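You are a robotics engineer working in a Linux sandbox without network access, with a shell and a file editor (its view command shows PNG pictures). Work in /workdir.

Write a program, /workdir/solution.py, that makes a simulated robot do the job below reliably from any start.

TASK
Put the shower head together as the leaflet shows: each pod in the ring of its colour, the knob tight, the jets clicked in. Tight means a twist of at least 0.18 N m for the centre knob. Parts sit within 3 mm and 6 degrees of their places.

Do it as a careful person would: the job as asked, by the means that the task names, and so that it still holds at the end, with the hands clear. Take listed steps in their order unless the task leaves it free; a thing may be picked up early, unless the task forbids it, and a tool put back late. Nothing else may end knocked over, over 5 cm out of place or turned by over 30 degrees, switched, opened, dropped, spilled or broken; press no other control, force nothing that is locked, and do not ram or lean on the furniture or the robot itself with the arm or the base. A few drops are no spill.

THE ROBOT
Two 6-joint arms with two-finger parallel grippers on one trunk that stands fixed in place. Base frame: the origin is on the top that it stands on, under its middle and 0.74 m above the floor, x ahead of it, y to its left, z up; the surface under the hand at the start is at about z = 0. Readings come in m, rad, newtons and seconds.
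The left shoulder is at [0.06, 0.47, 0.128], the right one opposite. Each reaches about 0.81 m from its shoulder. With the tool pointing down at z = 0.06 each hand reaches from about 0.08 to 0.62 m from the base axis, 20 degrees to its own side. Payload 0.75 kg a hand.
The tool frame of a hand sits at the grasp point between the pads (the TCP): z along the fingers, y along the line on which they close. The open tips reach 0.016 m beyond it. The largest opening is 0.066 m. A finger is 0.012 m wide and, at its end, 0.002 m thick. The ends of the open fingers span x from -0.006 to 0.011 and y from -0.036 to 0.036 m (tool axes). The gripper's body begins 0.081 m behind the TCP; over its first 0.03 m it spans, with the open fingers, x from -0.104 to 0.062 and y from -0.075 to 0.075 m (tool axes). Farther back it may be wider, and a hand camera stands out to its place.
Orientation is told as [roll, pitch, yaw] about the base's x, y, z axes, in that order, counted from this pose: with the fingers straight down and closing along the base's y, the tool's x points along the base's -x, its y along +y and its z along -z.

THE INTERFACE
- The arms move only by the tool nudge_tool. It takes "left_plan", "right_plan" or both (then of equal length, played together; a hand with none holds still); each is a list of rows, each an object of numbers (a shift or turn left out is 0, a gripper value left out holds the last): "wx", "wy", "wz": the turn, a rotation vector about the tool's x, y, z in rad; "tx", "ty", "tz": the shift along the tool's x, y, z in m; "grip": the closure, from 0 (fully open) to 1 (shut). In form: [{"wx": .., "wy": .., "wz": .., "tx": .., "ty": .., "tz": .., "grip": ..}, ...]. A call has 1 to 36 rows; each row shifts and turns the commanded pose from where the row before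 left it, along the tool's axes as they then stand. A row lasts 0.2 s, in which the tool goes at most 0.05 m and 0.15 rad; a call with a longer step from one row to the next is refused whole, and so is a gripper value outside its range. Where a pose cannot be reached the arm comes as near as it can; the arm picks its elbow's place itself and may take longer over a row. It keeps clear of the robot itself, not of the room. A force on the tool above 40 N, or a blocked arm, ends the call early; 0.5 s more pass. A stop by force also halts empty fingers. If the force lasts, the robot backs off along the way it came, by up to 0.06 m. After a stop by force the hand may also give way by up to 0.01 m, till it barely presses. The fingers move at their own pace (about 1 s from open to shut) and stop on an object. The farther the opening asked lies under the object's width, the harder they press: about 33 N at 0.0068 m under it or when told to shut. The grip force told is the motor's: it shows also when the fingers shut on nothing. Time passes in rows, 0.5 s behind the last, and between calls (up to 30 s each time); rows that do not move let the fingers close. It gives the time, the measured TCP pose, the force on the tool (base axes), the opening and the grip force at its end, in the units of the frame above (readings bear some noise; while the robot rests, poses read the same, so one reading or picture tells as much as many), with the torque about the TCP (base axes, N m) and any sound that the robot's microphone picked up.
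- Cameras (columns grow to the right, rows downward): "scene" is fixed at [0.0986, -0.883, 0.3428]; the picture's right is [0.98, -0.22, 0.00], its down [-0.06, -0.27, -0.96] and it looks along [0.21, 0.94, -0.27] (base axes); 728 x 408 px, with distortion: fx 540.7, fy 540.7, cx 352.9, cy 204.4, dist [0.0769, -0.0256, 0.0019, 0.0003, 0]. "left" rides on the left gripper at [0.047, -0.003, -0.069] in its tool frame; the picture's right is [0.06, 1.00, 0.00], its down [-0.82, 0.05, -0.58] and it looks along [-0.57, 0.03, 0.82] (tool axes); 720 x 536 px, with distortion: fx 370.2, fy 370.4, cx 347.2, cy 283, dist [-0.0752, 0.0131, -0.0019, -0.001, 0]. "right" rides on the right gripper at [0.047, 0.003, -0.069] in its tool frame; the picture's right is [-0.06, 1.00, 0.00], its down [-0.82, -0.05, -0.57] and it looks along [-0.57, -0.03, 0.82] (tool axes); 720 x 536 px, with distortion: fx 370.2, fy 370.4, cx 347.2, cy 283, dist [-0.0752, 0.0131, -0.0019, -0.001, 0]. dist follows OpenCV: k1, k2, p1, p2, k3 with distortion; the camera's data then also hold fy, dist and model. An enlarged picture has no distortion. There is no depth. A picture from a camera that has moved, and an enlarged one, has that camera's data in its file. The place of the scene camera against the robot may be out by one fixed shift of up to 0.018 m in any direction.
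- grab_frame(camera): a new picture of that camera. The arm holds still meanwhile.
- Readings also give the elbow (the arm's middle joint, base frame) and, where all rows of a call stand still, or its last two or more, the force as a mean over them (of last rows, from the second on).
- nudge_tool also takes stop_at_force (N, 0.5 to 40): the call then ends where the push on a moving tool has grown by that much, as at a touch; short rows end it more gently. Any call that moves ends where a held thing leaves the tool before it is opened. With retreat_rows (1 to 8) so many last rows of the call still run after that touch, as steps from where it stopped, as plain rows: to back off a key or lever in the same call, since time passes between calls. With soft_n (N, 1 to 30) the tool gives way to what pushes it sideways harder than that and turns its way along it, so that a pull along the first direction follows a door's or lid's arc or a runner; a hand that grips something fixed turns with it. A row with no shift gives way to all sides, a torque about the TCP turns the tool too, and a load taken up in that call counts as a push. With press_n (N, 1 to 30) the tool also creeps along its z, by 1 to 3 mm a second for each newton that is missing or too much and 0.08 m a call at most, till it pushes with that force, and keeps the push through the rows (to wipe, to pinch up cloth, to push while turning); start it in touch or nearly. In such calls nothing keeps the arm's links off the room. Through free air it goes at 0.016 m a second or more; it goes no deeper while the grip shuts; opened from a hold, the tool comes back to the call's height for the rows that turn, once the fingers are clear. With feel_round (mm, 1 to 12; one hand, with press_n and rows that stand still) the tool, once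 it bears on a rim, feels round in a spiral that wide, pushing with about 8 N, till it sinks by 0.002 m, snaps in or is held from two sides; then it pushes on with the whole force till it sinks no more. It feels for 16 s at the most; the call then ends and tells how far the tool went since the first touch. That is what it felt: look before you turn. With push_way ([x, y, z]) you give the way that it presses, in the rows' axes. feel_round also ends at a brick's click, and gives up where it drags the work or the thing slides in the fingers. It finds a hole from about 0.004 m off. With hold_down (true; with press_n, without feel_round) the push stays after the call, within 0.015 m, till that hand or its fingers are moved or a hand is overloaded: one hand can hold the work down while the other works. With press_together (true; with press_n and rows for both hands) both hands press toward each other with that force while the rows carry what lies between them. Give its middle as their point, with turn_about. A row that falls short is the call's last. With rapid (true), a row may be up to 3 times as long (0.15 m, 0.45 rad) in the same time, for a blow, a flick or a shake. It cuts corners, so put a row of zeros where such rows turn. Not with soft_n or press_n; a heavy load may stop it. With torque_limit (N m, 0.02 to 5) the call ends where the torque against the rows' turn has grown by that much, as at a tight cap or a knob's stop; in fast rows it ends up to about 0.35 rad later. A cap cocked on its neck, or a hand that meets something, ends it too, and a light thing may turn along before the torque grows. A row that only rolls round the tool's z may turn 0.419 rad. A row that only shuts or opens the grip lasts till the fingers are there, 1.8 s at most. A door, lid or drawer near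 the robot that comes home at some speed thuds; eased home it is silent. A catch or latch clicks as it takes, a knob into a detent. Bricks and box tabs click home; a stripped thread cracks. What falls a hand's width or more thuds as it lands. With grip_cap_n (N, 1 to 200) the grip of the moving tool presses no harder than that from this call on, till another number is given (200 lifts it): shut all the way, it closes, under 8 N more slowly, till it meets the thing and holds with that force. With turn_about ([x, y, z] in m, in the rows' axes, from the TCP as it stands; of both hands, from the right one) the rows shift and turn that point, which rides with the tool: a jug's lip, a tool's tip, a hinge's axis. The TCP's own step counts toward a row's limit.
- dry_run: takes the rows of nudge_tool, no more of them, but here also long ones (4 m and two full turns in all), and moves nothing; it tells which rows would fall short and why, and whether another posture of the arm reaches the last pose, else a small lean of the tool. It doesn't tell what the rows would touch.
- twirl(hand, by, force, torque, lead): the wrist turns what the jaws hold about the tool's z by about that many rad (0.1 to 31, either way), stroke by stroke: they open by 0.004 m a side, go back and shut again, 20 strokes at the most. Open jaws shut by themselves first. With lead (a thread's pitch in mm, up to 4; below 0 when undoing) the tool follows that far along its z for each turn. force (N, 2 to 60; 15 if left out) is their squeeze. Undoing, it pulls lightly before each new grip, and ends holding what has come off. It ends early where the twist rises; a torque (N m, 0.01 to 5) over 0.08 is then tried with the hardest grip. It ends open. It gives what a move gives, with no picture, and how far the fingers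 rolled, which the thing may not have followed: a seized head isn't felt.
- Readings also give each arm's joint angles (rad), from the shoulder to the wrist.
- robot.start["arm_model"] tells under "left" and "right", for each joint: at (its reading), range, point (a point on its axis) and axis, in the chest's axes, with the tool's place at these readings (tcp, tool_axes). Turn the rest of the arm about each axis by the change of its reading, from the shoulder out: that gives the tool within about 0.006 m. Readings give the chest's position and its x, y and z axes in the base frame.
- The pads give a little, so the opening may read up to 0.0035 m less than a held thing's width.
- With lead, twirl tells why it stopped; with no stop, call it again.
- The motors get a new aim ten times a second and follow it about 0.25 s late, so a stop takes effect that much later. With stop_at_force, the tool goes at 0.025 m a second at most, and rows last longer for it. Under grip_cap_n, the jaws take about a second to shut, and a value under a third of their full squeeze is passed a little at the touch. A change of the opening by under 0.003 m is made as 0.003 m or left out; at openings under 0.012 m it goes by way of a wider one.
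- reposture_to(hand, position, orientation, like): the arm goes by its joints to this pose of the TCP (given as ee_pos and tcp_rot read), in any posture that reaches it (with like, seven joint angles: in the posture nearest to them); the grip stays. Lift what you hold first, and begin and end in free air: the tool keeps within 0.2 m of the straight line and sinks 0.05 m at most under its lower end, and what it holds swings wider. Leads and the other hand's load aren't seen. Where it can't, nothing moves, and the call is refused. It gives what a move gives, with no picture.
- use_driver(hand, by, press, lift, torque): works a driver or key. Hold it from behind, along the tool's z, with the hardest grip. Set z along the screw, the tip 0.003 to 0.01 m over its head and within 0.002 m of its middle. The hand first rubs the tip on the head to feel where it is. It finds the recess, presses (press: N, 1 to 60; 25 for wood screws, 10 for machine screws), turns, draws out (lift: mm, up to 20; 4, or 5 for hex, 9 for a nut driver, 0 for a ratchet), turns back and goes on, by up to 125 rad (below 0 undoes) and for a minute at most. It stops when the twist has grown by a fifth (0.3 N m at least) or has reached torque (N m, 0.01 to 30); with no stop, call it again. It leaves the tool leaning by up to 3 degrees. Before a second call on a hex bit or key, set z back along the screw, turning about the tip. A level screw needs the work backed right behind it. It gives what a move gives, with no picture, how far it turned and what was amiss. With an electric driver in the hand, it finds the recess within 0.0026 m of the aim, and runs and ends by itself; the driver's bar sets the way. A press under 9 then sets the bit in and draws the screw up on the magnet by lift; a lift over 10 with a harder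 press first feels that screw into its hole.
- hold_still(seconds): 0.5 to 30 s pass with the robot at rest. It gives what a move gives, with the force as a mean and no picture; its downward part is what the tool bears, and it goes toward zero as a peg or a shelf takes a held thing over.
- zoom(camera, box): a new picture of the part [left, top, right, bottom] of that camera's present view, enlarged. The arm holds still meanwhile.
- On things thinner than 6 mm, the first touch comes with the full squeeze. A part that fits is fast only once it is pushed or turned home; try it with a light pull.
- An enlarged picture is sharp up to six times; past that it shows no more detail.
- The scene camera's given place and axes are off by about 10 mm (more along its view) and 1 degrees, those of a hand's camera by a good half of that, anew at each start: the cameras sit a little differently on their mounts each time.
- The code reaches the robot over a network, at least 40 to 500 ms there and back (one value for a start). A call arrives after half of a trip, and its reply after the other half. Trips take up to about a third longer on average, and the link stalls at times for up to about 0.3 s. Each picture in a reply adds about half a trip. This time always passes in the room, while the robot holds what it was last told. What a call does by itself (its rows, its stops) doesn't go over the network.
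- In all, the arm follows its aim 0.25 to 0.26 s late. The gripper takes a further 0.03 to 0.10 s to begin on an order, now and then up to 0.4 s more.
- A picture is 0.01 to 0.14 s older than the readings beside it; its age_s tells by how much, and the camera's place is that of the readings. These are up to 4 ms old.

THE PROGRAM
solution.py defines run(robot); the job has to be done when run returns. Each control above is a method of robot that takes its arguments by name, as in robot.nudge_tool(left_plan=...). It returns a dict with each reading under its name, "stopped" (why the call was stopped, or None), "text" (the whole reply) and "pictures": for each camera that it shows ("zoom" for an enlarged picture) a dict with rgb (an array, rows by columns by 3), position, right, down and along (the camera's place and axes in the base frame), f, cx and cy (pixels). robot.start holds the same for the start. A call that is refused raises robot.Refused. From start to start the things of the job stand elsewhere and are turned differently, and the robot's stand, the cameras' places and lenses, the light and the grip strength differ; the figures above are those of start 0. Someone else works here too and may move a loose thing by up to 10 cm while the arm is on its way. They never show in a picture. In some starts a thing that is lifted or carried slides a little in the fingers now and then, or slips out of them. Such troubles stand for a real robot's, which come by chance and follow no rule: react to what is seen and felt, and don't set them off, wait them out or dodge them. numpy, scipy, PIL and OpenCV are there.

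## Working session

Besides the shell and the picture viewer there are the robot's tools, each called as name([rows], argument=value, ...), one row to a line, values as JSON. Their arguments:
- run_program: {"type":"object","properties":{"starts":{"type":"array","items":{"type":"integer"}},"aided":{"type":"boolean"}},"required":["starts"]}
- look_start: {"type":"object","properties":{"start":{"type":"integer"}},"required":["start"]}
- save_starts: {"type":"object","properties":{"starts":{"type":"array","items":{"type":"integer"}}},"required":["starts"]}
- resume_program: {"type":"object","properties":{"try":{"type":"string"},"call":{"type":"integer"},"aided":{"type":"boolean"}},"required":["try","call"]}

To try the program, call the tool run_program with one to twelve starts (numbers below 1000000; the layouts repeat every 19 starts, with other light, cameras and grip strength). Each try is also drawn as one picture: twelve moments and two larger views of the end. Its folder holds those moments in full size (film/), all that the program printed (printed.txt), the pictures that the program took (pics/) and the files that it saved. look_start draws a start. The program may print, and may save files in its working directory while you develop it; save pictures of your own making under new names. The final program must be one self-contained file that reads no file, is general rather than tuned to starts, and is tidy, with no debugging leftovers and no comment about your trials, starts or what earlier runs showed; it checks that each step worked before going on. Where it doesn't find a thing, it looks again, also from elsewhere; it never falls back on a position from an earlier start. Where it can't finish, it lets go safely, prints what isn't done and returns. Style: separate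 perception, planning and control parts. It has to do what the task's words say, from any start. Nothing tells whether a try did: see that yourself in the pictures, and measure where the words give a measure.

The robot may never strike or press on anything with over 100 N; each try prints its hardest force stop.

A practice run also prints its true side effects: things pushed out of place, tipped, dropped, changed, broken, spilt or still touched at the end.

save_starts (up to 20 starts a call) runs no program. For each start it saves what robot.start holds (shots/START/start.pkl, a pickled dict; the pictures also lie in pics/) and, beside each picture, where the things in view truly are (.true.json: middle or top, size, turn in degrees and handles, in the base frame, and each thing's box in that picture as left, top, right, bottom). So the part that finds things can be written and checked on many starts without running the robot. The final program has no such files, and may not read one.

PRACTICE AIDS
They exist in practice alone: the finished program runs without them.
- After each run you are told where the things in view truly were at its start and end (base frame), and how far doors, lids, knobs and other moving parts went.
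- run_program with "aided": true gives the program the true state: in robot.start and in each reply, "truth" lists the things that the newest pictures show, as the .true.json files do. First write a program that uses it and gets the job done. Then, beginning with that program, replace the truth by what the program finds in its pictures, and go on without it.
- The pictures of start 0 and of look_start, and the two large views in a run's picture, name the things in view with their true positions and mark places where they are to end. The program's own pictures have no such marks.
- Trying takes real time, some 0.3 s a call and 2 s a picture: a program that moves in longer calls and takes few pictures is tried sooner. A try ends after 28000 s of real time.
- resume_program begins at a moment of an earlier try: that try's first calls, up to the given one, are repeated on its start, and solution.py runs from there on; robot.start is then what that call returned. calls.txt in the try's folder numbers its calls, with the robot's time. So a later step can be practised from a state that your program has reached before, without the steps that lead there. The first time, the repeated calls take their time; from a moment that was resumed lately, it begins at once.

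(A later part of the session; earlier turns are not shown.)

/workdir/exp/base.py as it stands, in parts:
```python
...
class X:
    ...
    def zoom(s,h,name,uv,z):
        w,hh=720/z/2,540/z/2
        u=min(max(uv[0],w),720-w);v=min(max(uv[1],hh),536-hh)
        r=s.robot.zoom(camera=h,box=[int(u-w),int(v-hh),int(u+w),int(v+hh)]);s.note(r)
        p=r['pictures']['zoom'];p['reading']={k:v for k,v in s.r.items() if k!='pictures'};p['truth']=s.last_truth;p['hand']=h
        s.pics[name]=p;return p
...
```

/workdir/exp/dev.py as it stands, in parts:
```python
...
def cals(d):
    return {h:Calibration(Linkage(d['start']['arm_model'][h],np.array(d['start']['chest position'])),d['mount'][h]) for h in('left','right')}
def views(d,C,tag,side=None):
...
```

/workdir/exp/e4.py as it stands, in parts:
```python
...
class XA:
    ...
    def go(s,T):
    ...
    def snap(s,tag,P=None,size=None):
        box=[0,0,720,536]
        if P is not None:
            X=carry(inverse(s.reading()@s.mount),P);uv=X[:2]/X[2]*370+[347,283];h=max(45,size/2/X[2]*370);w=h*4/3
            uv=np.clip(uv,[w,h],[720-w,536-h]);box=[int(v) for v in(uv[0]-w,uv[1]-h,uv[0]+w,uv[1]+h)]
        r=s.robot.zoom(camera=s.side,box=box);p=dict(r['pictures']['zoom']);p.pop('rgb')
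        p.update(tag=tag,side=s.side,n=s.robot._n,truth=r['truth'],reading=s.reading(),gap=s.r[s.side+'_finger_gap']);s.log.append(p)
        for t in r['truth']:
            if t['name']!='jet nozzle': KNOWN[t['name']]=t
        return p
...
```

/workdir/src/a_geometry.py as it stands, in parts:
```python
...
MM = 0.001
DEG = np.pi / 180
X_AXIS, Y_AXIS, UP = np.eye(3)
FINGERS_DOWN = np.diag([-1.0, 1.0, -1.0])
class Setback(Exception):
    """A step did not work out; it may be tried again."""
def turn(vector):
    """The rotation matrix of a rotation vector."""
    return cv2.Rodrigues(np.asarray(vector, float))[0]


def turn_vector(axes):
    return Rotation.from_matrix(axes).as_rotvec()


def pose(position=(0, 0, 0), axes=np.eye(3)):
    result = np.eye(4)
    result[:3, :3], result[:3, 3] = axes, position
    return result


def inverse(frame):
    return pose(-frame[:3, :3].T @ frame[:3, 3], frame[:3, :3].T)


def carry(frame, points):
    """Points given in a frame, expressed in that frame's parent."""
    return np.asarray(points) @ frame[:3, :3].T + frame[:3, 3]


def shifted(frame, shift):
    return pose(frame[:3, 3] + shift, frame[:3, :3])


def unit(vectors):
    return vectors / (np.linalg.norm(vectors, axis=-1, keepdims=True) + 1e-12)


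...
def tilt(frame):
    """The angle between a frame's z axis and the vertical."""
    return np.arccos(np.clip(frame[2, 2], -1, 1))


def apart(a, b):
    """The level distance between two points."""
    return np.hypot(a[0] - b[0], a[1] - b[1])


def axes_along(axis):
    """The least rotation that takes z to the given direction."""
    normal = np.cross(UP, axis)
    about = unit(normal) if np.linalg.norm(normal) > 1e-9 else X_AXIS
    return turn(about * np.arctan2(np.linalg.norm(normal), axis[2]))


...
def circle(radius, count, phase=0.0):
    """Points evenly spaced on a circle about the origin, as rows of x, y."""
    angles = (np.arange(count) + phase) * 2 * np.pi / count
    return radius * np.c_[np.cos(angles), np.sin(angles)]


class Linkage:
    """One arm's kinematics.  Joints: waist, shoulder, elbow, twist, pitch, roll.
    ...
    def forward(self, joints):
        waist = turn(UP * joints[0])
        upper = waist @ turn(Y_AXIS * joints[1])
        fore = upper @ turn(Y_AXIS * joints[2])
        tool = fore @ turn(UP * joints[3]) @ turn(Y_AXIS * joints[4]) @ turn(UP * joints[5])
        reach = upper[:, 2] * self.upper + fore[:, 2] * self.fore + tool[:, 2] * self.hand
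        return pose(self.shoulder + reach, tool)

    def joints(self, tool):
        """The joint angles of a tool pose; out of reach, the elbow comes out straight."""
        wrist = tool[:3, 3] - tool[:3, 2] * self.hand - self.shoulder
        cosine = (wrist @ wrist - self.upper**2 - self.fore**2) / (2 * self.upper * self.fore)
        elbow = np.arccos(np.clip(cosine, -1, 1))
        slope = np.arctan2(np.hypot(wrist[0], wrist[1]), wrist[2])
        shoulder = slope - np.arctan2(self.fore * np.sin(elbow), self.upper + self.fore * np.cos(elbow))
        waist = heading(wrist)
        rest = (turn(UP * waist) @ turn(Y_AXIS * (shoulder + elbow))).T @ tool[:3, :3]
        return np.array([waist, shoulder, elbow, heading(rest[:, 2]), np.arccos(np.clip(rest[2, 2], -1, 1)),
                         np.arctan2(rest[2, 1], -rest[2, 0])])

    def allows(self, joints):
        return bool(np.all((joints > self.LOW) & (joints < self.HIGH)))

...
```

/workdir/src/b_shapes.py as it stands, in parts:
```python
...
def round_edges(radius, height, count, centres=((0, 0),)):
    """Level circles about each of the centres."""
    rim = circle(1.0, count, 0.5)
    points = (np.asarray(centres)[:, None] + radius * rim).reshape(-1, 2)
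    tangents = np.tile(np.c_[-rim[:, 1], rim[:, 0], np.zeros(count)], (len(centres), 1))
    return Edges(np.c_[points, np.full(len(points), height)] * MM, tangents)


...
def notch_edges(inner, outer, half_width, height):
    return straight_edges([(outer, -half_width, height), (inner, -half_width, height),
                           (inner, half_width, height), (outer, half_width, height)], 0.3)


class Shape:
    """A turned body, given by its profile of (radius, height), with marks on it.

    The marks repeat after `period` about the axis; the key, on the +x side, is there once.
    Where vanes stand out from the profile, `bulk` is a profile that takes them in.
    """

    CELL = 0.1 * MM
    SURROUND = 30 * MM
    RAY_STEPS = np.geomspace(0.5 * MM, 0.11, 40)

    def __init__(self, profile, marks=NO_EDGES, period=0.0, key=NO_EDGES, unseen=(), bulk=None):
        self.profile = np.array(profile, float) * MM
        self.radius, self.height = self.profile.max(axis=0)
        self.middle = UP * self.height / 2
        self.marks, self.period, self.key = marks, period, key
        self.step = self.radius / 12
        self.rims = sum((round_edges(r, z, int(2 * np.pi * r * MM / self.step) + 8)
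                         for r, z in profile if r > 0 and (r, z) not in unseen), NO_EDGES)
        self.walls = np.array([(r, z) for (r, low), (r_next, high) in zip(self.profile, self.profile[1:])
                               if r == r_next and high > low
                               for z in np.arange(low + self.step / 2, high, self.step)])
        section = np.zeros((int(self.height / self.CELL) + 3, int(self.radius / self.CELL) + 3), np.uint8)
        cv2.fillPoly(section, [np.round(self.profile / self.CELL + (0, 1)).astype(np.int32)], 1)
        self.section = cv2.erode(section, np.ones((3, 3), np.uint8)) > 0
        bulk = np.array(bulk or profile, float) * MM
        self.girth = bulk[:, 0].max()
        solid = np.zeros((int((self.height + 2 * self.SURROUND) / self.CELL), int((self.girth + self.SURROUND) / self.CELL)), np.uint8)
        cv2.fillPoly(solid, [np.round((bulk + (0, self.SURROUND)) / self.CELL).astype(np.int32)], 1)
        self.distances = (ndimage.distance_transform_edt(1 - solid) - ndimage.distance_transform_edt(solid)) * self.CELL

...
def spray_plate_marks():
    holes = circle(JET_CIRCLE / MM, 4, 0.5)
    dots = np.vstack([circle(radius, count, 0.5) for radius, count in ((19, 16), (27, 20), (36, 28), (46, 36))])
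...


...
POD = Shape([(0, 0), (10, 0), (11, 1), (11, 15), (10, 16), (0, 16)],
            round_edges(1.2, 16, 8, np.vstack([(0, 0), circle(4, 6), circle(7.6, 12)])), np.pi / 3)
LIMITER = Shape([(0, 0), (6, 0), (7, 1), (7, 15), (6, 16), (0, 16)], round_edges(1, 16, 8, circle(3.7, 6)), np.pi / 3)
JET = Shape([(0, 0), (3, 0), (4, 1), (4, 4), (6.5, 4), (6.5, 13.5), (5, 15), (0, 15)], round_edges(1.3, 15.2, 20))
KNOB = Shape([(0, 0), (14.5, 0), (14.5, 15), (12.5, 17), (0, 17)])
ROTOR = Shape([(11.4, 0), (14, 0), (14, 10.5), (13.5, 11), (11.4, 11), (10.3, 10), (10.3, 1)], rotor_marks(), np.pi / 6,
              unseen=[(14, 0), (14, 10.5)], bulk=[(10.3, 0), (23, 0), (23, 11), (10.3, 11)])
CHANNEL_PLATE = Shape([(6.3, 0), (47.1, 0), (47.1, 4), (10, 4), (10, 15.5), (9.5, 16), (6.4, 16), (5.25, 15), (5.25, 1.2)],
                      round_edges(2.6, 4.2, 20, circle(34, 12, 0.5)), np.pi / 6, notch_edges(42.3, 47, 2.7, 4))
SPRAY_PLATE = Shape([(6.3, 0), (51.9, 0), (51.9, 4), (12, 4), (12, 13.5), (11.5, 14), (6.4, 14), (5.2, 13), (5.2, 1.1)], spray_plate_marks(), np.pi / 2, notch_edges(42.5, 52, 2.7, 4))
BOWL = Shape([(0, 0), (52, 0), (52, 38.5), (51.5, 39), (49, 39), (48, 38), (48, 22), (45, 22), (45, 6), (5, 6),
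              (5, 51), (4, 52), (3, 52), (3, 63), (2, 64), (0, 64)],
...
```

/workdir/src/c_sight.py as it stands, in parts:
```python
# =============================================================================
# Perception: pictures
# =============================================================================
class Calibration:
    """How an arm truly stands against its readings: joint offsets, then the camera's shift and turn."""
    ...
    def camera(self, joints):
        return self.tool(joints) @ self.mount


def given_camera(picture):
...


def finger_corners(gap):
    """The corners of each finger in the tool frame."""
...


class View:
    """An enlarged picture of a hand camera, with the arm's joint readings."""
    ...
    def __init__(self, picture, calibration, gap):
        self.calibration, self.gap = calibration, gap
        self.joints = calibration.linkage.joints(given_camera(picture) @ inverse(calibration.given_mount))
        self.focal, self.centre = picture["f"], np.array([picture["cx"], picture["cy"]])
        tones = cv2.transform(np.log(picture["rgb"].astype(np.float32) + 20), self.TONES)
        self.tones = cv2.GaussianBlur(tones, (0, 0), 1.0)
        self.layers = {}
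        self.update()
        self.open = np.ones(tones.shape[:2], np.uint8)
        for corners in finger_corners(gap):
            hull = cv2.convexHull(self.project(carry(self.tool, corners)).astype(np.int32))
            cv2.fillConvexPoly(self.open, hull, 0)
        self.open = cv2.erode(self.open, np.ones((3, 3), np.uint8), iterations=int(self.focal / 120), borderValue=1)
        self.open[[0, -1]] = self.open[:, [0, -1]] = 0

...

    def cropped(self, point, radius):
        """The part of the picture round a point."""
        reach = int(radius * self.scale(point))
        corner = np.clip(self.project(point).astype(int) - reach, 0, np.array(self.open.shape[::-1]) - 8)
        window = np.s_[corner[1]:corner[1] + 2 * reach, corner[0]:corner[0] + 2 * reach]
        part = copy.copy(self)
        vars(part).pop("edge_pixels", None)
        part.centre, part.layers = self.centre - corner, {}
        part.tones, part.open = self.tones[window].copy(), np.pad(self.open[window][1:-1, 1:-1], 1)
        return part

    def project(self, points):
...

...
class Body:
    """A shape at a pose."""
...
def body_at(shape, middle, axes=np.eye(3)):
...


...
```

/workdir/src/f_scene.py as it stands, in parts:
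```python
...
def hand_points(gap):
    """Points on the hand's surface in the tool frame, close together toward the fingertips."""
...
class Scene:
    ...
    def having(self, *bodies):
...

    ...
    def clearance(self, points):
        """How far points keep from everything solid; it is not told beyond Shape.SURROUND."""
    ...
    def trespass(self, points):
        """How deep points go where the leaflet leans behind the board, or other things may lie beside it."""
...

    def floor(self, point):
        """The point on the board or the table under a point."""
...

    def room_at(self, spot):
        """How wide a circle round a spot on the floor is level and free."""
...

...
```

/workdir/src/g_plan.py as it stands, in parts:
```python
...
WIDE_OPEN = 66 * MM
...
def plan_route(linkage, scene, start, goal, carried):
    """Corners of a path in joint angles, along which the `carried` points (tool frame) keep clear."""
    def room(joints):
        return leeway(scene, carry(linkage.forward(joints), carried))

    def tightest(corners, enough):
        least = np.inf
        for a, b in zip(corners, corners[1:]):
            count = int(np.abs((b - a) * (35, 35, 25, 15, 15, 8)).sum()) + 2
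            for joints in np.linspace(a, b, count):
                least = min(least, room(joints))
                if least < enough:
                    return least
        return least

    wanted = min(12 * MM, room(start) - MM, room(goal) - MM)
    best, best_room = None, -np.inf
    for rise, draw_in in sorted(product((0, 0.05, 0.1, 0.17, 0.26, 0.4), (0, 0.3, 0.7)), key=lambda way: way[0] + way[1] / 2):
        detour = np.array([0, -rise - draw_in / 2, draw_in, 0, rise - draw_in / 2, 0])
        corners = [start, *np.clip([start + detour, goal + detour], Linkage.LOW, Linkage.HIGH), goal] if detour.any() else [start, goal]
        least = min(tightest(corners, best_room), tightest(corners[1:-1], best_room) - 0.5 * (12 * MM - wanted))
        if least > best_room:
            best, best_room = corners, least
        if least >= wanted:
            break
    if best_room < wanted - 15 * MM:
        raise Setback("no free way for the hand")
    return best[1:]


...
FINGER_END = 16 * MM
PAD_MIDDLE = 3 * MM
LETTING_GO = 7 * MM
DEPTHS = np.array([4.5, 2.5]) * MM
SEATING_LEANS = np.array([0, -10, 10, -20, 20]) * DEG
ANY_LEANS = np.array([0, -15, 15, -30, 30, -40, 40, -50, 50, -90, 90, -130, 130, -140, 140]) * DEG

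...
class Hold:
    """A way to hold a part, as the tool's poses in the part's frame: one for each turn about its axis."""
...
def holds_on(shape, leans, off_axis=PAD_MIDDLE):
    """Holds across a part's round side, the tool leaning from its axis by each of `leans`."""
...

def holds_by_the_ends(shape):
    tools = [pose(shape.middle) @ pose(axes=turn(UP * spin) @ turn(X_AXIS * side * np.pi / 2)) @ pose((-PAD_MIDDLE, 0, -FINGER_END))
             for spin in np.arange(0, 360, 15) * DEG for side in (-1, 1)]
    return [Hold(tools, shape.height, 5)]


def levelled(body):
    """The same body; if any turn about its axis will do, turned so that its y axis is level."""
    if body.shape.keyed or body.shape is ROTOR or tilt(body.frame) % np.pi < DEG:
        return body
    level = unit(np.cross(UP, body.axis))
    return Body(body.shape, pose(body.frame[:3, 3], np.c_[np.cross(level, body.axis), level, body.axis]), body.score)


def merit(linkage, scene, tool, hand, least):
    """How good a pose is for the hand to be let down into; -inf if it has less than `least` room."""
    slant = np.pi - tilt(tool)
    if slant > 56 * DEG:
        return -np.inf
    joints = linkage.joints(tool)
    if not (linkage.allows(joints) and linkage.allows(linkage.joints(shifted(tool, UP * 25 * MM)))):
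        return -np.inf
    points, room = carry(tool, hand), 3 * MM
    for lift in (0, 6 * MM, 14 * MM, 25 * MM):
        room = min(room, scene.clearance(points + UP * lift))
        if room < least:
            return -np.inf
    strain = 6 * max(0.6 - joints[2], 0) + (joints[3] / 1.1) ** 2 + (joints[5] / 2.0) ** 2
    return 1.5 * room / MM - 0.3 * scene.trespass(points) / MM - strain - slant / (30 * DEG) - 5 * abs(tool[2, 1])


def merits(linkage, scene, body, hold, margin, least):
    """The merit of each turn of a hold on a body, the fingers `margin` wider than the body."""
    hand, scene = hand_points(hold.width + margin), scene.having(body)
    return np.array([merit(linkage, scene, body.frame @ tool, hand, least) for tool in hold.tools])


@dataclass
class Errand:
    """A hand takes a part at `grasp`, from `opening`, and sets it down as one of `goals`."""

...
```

```bash
cd /workdir && python - <<'E'
s=open('src/g_plan.py').read()
i=s.index("def holds_by_the_ends(shape):")
s=s[:i]+'''def holds_by_the_ends(shape):
    """Holds on the two flat faces of a small part that lies on its side."""
    sideways = [pose(axes=turn(X_AXIS * side * np.pi / 2)) @ pose((-PAD_MIDDLE, 0, DEPTHS[0] - FINGER_END)) for side in (-1, 1)]
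    return [Hold([pose(shape.middle, turn(UP * spin)) @ tool for spin in np.arange(0, 360, 15) * DEG], shape.height, 4)
            for tool in sideways if shape.girth < shape.height]


def levelled(body):
    """The same body turned about its axis till its y axis is level, where its turn does not matter."""
    if body.shape.girth > body.shape.height or not DEG < tilt(body.frame) < 179 * DEG:
        return body
    level = unit(np.cross(UP, body.axis))
    return Body(body.shape, pose(body.frame[:3, 3], np.c_[np.cross(level, body.axis), level, body.axis]), body.score)


@dataclass
class Place:
    """Where a part is to go.  It comes straight down from `approach` and has to be centred at `gate` above it."""

    body: Body
    approach: float = LIFT
    gate: float = 0.0
    tolerance: float = 1.5 * MM
    worth: float = 0.0
    keyed: bool = False

    def release_pose(self, tool, held):
        """The pose nearest to `tool` at which the held part is in this place."""
        axes, goal = (tool @ held.frame)[:3, :3], self.body.frame[:3, :3]
        axes = goal if self.keyed else goal @ axes_along(goal.T @ axes[:, 2]).T @ goal.T @ axes
        return pose(self.body.frame[:3, 3], axes) @ inverse(held.frame)


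def merit(linkage, scene, tool, hand, approach, least):
    """How good a pose is for the hand to be let down into; -inf if it has less than `least` room."""
    slant = np.pi - tilt(tool)
    if slant > 56 * DEG:
        return -np.inf
    joints = linkage.joints(shifted(tool, UP * approach))
    if not (linkage.allows(joints) and linkage.allows(linkage.joints(tool))):
        return -np.inf
    points, room = carry(tool, hand), AMPLE_ROOM
    for lift in (0, 6 * MM, 14 * MM, LIFT):
        room = min(room, scene.clearance(points + UP * lift))
        if room < least:
            return -np.inf
    strain = 6 * max(0.6 - joints[2], 0) + (joints[3] / 1.1) ** 2 + (joints[5] / 2.0) ** 2
    return (1.5 * (room - AMPLE_ROOM) - 0.3 * scene.trespass(points)) / MM - strain - slant / (30 * DEG) - 5 * abs(tool[2, 1])


def merits(linkage, scene, body, hold, margin, least, approach=LIFT):
    """The merit of each turn of a hold on a body, the fingers `margin` wider than the body."""
    hand, scene = hand_points(hold.width + margin), scene.having(body)
    return np.array([merit(linkage, scene, body.frame @ tool, hand, approach, least) for tool in hold.tools])


@dataclass
class Errand:
    """A hand takes a part at `grasp`, from `opening`, and brings it to a place."""

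    side: str
    grasp: np.ndarray
    opening: float
    width: float
    place: Place
    merit: float


def best_errand(side, linkage, scene, part, holds, places, least):
    """The best way for one arm to bring a part to one of these places, or None."""
    best = None
    for hold in sorted(holds, key=lambda hold: hold.cost):
        if not places or best and best.merit > max(place.worth for place in places) - hold.cost - 1:
            break
        wide, narrow = (merits(linkage, scene, part, hold, margin, least) for margin in (2 * LETTING_GO, LETTING_GO))
        taking = np.maximum(wide, narrow - 1.5)
        for place in places if np.isfinite(taking).any() else ():
            leaving = merits(linkage, scene, place.body, hold, LETTING_GO, least, place.approach)
            totals = taking + (leaving if place.keyed else leaving.max()) + place.worth - hold.cost
            k = totals.argmax()
            if totals[k] > (best.merit if best else -np.inf):
                opening = hold.width + LETTING_GO * (2 if wide[k] == taking[k] else 1)
                best = Errand(side, part.frame @ hold.tools[k], opening, hold.width, place, totals[k])
    return best


def free_spots(scene, shape, linkages, near, count=3):
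    """Level, free spots in easy reach of these arms."""
    def worth(spot):
        room = scene.room_at(spot) - shape.girth
        stretch = sum(max(abs(apart(linkage.shoulder, spot) - 0.42) - 0.08, 0) for linkage in linkages)
        return -np.inf if room < 4 * MM else min(room - 0.04, 0) / 0.006 - stretch / 0.025 - apart(spot, near) / 0.15

    grid = [scene.floor(np.array([x, y, 0])) for x in np.arange(0.14, 0.45, 0.015) for y in np.arange(-0.33, 0.2, 0.015)]
    spots = []
    for value, spot in sorted(((worth(spot), spot) for spot in grid), key=lambda pair: -pair[0]):
        if np.isfinite(value) and len(spots) < count and all(apart(spot, other) > 0.06 for other, _ in spots):
            spots.append((spot, value))
    return spots


def standing_places(shape, spots):
    return [Place(Body(shape, pose(spot)), worth=worth) for spot, worth in spots]


def lying_places(shape, spots, linkage, scene):
    """Places on its side from which this arm can stand a part up."""
    places = []
    for (spot, worth), way in product(spots[:2], circle(1, 12)):
        body = levelled(body_at(shape, spot + UP * shape.girth, axes_along(np.r_[way, 0])))
        onward = max(merits(linkage, scene, body, hold, LETTING_GO, -MM).max() for hold in holds_on(shape, RIGHTING_LEANS))
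        places.append(Place(body, worth=worth + onward))
    return sorted((place for place in places if np.isfinite(place.worth)), key=lambda place: -place.worth)[:14]


def plan_errand(linkages, fitter, scene, part, seat):
    """The next errand for a part: to its seat by the `fitter` arm, else to stand free, else to lie free."""
    shape, part = part.shape, levelled(part)
    seating = holds_on(shape, [0], 0) if shape is KNOB else holds_on(shape, SEATING_LEANS)
    sides = sorted(linkages, key=lambda side: apart(linkages[side].shoulder, part.middle) - 0.1 * (side == fitter))

    def errands(least):
        yield best_errand(fitter, linkages[fitter], scene, part, seating, [seat], least)
        spots = {side: free_spots(scene, shape, {linkages[side], linkages[fitter]}, part.middle) for side in sides}
        for side in sides:
            yield best_errand(side, linkages[side], scene, part, holds_on(shape, ANY_LEANS), standing_places(shape, spots[side]), least)
        for side in sides if tilt(part.frame) > 45 * DEG else ():
            places = lying_places(shape, spots[side], linkages[fitter], scene)
            yield best_errand(side, linkages[side], scene, part, holds_on(shape, ANY_LEANS) + holds_by_the_ends(shape), places, least)

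    for least, lowest_merit in ((0.5 * MM, -14), (-1 * MM, -25), (-3 * MM, -np.inf)):
        for errand in errands(least):
            if errand and errand.merit > lowest_merit + errand.place.worth:
                return errand
    raise Setback("no way to take hold of it")


def plan_release(linkage, scene, tool, held, width, place):
    """The best pose of the tool that sets the held part in a place, or None."""
    frame = place.body.frame
    nearest = inverse(frame) @ place.release_pose(tool, held)
    spins = [0] if place.keyed else np.arange(-180, 180, 7.5) * DEG
    hold = Hold([pose(axes=turn(UP * spin)) @ nearest for spin in spins], width, 0)
    totals = merits(linkage, scene, place.body, hold, LETTING_GO, -1.5 * MM, place.approach) - 0.2 * np.abs(spins)
    return frame @ hold.tools[totals.argmax()] if np.isfinite(totals.max()) else None
'''
s=s.replace("LETTING_GO = 7 * MM\n","LETTING_GO = 7 * MM\nAMPLE_ROOM = 3 * MM\nLIFT = 25 * MM\n")
s=s.replace("ANY_LEANS = np.array([0, -15, 15, -30, 30, -40, 40, -50, 50, -90, 90, -130, 130, -140, 140]) * DEG","RIGHTING_LEANS = np.array([-40, 40, -50, 50]) * DEG\nANY_LEANS = np.r_[RIGHTING_LEANS, np.array([0, -15, 15, -30, 30, -90, 90, -130, 130, -140, 140]) * DEG]")
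open('src/g_plan.py','w').write(s)

s=open('src/b_shapes.py').read()
s=s.replace("    Where vanes stand out from the profile, `bulk` is a profile that takes them in.\n","    Where vanes stand out from the profile, `bulk` is a profile that takes them in.\n    `grip` is the radius at which it is held, and the height from above and from below.\n")
s=s.replace("unseen=(), bulk=None):","unseen=(), bulk=None, grip=()):")
s=s.replace("""        bulk = np.array(bulk or profile, float) * MM
        self.girth = bulk[:, 0].max()
""","""        self.bulk, self.grip = np.array(bulk or profile, float) * MM, np.array(grip) * MM
        self.girth = self.bulk[:, 0].max()
""").replace("np.round((bulk + (0, self.SURROUND))","np.round((self.bulk + (0, self.SURROUND))")
s=s.replace("circle(7.6, 12)])), np.pi / 3)","circle(7.6, 12)])), np.pi / 3, grip=(11, 12, 4))")
s=s.replace("circle(3.7, 6)), np.pi / 3)","circle(3.7, 6)), np.pi / 3,\n                grip=(7, 12, 4))")
s=s.replace("round_edges(1.3, 15.2, 20))","round_edges(1.3, 15.2, 20),\n            grip=(6.5, 11, 6))")
s=s.replace("(12.5, 17), (0, 17)])","(12.5, 17), (0, 17)], grip=(14.5, 9, 7))")
s=s.replace("(23, 11), (10.3, 11)])","(23, 11), (10.3, 11)], grip=(23, 7.5, 3.5))")
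s=s.replace("notch_edges(42.3, 47, 2.7, 4))","notch_edges(42.3, 47, 2.7, 4),\n                      grip=(10, 12, 12))")
s=s.replace("(5.2, 1.1)], spray_plate_marks(), np.pi / 2, notch_edges(42.5, 52, 2.7, 4))","(5.2, 1.1)],\n                    spray_plate_marks(), np.pi / 2, notch_edges(42.5, 52, 2.7, 4), grip=(12, 11, 11))")
open('src/b_shapes.py','w').write(s)

s=open('src/a_geometry.py').read()
s=s.replace('''    def allows(self, joints):''','''    def trimmed(self, joints, goal, point):
        """Joints that bring a point of the tool to its place in `goal`, with its heading, while waist and elbow stay."""
        moving = np.eye(6)[[1, 3, 4, 5]]
        change = least_squares(lambda change: self.miss(joints + change @ moving, goal, point) / MM, np.zeros(4)).x
        return joints + change @ moving

    def miss(self, joints, goal, point):
        """How far a point of the tool is off its place in `goal`, and the tool's heading as an arc 30 mm out."""
        tool = self.forward(joints)
        return np.r_[carry(tool, point) - carry(goal, point), 0.03 * turn_vector(tool[:3, :3] @ goal[:3, :3].T)[2]]

    def allows(self, joints):''')
open('src/a_geometry.py','w').write(s)

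s=open('src/c_sight.py').read()
s=s.replace('''        for corners in finger_corners(gap):
            hull = cv2.convexHull(self.project(carry(self.tool, corners)).astype(np.int32))
            cv2.fillConvexPoly(self.open, hull, 0)
''','''        for corners in finger_corners(gap):
            self.blot_out(carry(self.tool, corners))
''')
s=s.replace('''    def cropped(self, point, radius):''','''    def blot_out(self, points):
        """Leave out what lies within the outline of these points."""
        if ((points - self.eye) @ self.camera[:3, 2]).min() > 0:
            cv2.fillConvexPoly(self.open, cv2.convexHull(self.project(points).astype(np.int32)), 0)

    def cropped(self, point, radius):''')
open('src/c_sight.py','w').write(s)
E
cat > src/h_arm.py <<'E'


# =============================================================================
# Control
# =============================================================================

class Arm:
    """One arm with its gripper and camera.  Poses and joints are the true ones, as the calibration has them.

    Each joint trails its aim by its friction, whichever way it goes, so the aim is set ahead by as much.
    """

    FRICTION = np.array([3, 20, 5.5, 3, 4, 5]) * 1e-3
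    USUAL_SAG = np.array([0, 8, 0.5, 0, 0, 0]) * 1e-3
    STILL = {"tx": 0.0}

    def __init__(self, robot, side):
        self.robot, self.side, self.reply = robot, side, robot.start
        self.linkage = Linkage(robot.start["arm_model"][side], np.array(robot.start["chest position"]))
        self.lens = robot.start["pictures"][side]
        self.calibration = Calibration(self.linkage, inverse(self.read_pose()) @ given_camera(self.lens))
        self.sag = self.USUAL_SAG.copy()
        self.forget_aim()

    def reading(self, name):
        return self.reply[f"{self.side}_{name}"]

    def read_pose(self):
        return pose(self.reading("ee_pos"), Rotation.from_euler("xyz", self.reading("tcp_rot")).as_matrix() @ FINGERS_DOWN)

    @property
    def joints(self):
        return self.linkage.joints(self.read_pose()) + self.calibration.offsets

    @property
    def tool(self):
        return self.linkage.forward(self.joints)

    @property
    def gap(self):
        return self.reading("finger_gap")

    def forget_aim(self):
        """After a call that moved the aim by itself, it can only be guessed from the readings."""
        self.aim, self.aim_known = self.linkage.joints(self.read_pose()) - self.sag, False

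    def fix_aim(self):
        """In free air, set the aim outright, so that it is known."""
        if not self.aim_known:
            self.forget_aim()
            aim = self.linkage.forward(self.aim)
            angles = Rotation.from_matrix(aim[:3, :3] @ FINGERS_DOWN).as_euler("xyz")
            self.reply = self.robot.reposture_to(hand=self.side, position=aim[:3, 3].tolist(), orientation=angles.tolist(),
                                                 like=list(self.reading("joint angles")))
            self.aim_known = not self.reply["stopped"]

    def play(self, rows, **options):
        for first in range(0, len(rows), 36):
            self.reply = self.robot.nudge_tool(**{f"{self.side}_plan": rows[first:first + 36]}, **options)
            if self.reply["stopped"]:
                self.forget_aim()
                raise Setback(f"the {self.side} arm stopped: {self.reply['stopped']}")
            if "out of reach" in self.reply["text"]:
                log("CLAMPED", self.reply["text"][:400])  #DBG
                self.aim_known = False

    def rows_to(self, aim, stride):
        """Rows that take the aim there, joint by joint."""
        for count in range(1, 100):
            poses = [self.linkage.forward(joints) for joints in np.linspace(self.aim, aim, count + 1)]
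            steps = [inverse(before) @ after for before, after in zip(poses, poses[1:])]
            steps = np.array([np.r_[step[:3, 3], turn_vector(step[:3, :3])] for step in steps])
            if np.linalg.norm(steps[:, :3], axis=1).max() < stride and np.linalg.norm(steps[:, 3:], axis=1).max() < 0.14:
                break
        self.aim = aim
        return [dict(zip(("tx", "ty", "tz", "wx", "wy", "wz"), step.tolist())) for step in steps]

    def follow(self, corners, stride=0.04, rest=3, gap=None, free=True):
        """Go through these joint angles.  A move in `free` air also teaches how far the joints sag."""
        rows, here, ahead = [], self.joints, None
        for corner in corners:
            lead = np.sign(corner - here) * (np.abs(corner - here) > 1e-4) * self.FRICTION
            offset = lead - self.sag - self.calibration.offsets
            if ahead is None or (lead != ahead).any():
                rows += self.rows_to(here + offset, 0.04)
            rows += self.rows_to(corner + offset, stride)
            here, ahead = corner, lead
        if gap is not None:
            rows[0]["grip"] = self.closure(gap)
        self.play(rows + [self.STILL] * rest)
        if free and self.aim_known:
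            sag = np.where(ahead, self.sag + self.joints - here, self.sag)
            self.sag = np.clip(sag, self.USUAL_SAG - 0.015, self.USUAL_SAG + 0.015)

    def glide(self, goal, free=True):
        """Go to a pose nearby along a straight line."""
        start = self.tool
        shift, swing = goal[:3, 3] - start[:3, 3], turn_vector(goal[:3, :3] @ start[:3, :3].T)
        shares = np.linspace(0, 1, int(np.linalg.norm(shift) / (7 * MM)) + 2)[1:]
        poses = [pose(start[:3, 3] + shift * share, turn(swing * share) @ start[:3, :3]) for share in shares]
        self.follow([np.clip(self.linkage.joints(tool), Linkage.LOW, Linkage.HIGH) for tool in poses], 8 * MM, free=free)

    def dip(self, depth, free=True):
        """Lower the hand, or raise it, by the shoulder alone, so that the other joints stay as they were set."""
        joints = self.joints
        joints[1] += depth / apart(self.tool[:3, 3], self.linkage.shoulder)
        self.follow([joints], 2.5 * MM, free=free)

    def relax(self):
        """Aim where the arm is, so that it pushes nowhere."""
        self.follow([self.joints], rest=1)

    def line_up(self, goal, point, tolerance):
        """Set the joints so that a dip brings a point of the tool to its place in `goal`."""
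        ideal = self.linkage.joints(goal)
        for _ in range(10):
            now = self.joints
            astray = np.abs(now - ideal) > (0.005, np.inf, 0.007, np.inf, np.inf, np.inf)
            wanted = self.linkage.trimmed(np.where(astray, ideal, now), goal, point)
            miss = np.linalg.norm(self.linkage.miss(np.r_[now[0], wanted[1], now[2:]], goal, point))
            log("    line_up", "%.2f" % (miss / MM), (wanted - now) * 1e3, "sag", self.sag * 1e3)  #DBG
            if miss < tolerance:
                return
            wanted[1] = now[1] if now[1] < wanted[1] - 0.002 else wanted[1] - 0.006
            self.follow([np.where(np.abs(wanted - now) > 0.0008, wanted, now)])

    def height_over(self, goal, point):
        return (carry(self.tool, point) - carry(goal, point))[2]

    def bring_over(self, goal, point, tolerance):
        """From above, come to a stop just over a pose, lined up with it."""
        self.glide(shifted(goal, UP * 4 * MM))
        self.line_up(goal, point, tolerance)

    @staticmethod
    def closure(gap):
        return float(np.clip(1 - gap / WIDE_OPEN, 0, 1))

    def set_gap(self, gap):
        self.play([{"grip": self.closure(gap)}, self.STILL, self.STILL])

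    def look(self, point=None, radius=0.0):
        """A picture of what lies within `radius` of a point, or else of all that the camera sees."""
        size = np.array(self.lens["rgb"].shape[1::-1])
        middle = half = size / 2
        if point is not None:
            local = carry(inverse(self.tool @ self.calibration.mount), point)
            half = size / 2 * np.clip(2 * radius * self.lens["f"] / max(local[2], 0.02) / size[1], 1 / 6, 1)
            middle = np.clip(local[:2] / max(local[2], 0.02) * self.lens["f"] + (self.lens["cx"], self.lens["cy"]), half, size - half)
        reply = self.robot.zoom(camera=self.side, box=np.r_[middle - half, middle + half].astype(int).tolist())
        saw(reply, self)  #DBG
        return View(reply["pictures"]["zoom"], self.calibration, self.gap)
E
```

```text
(no output)
```

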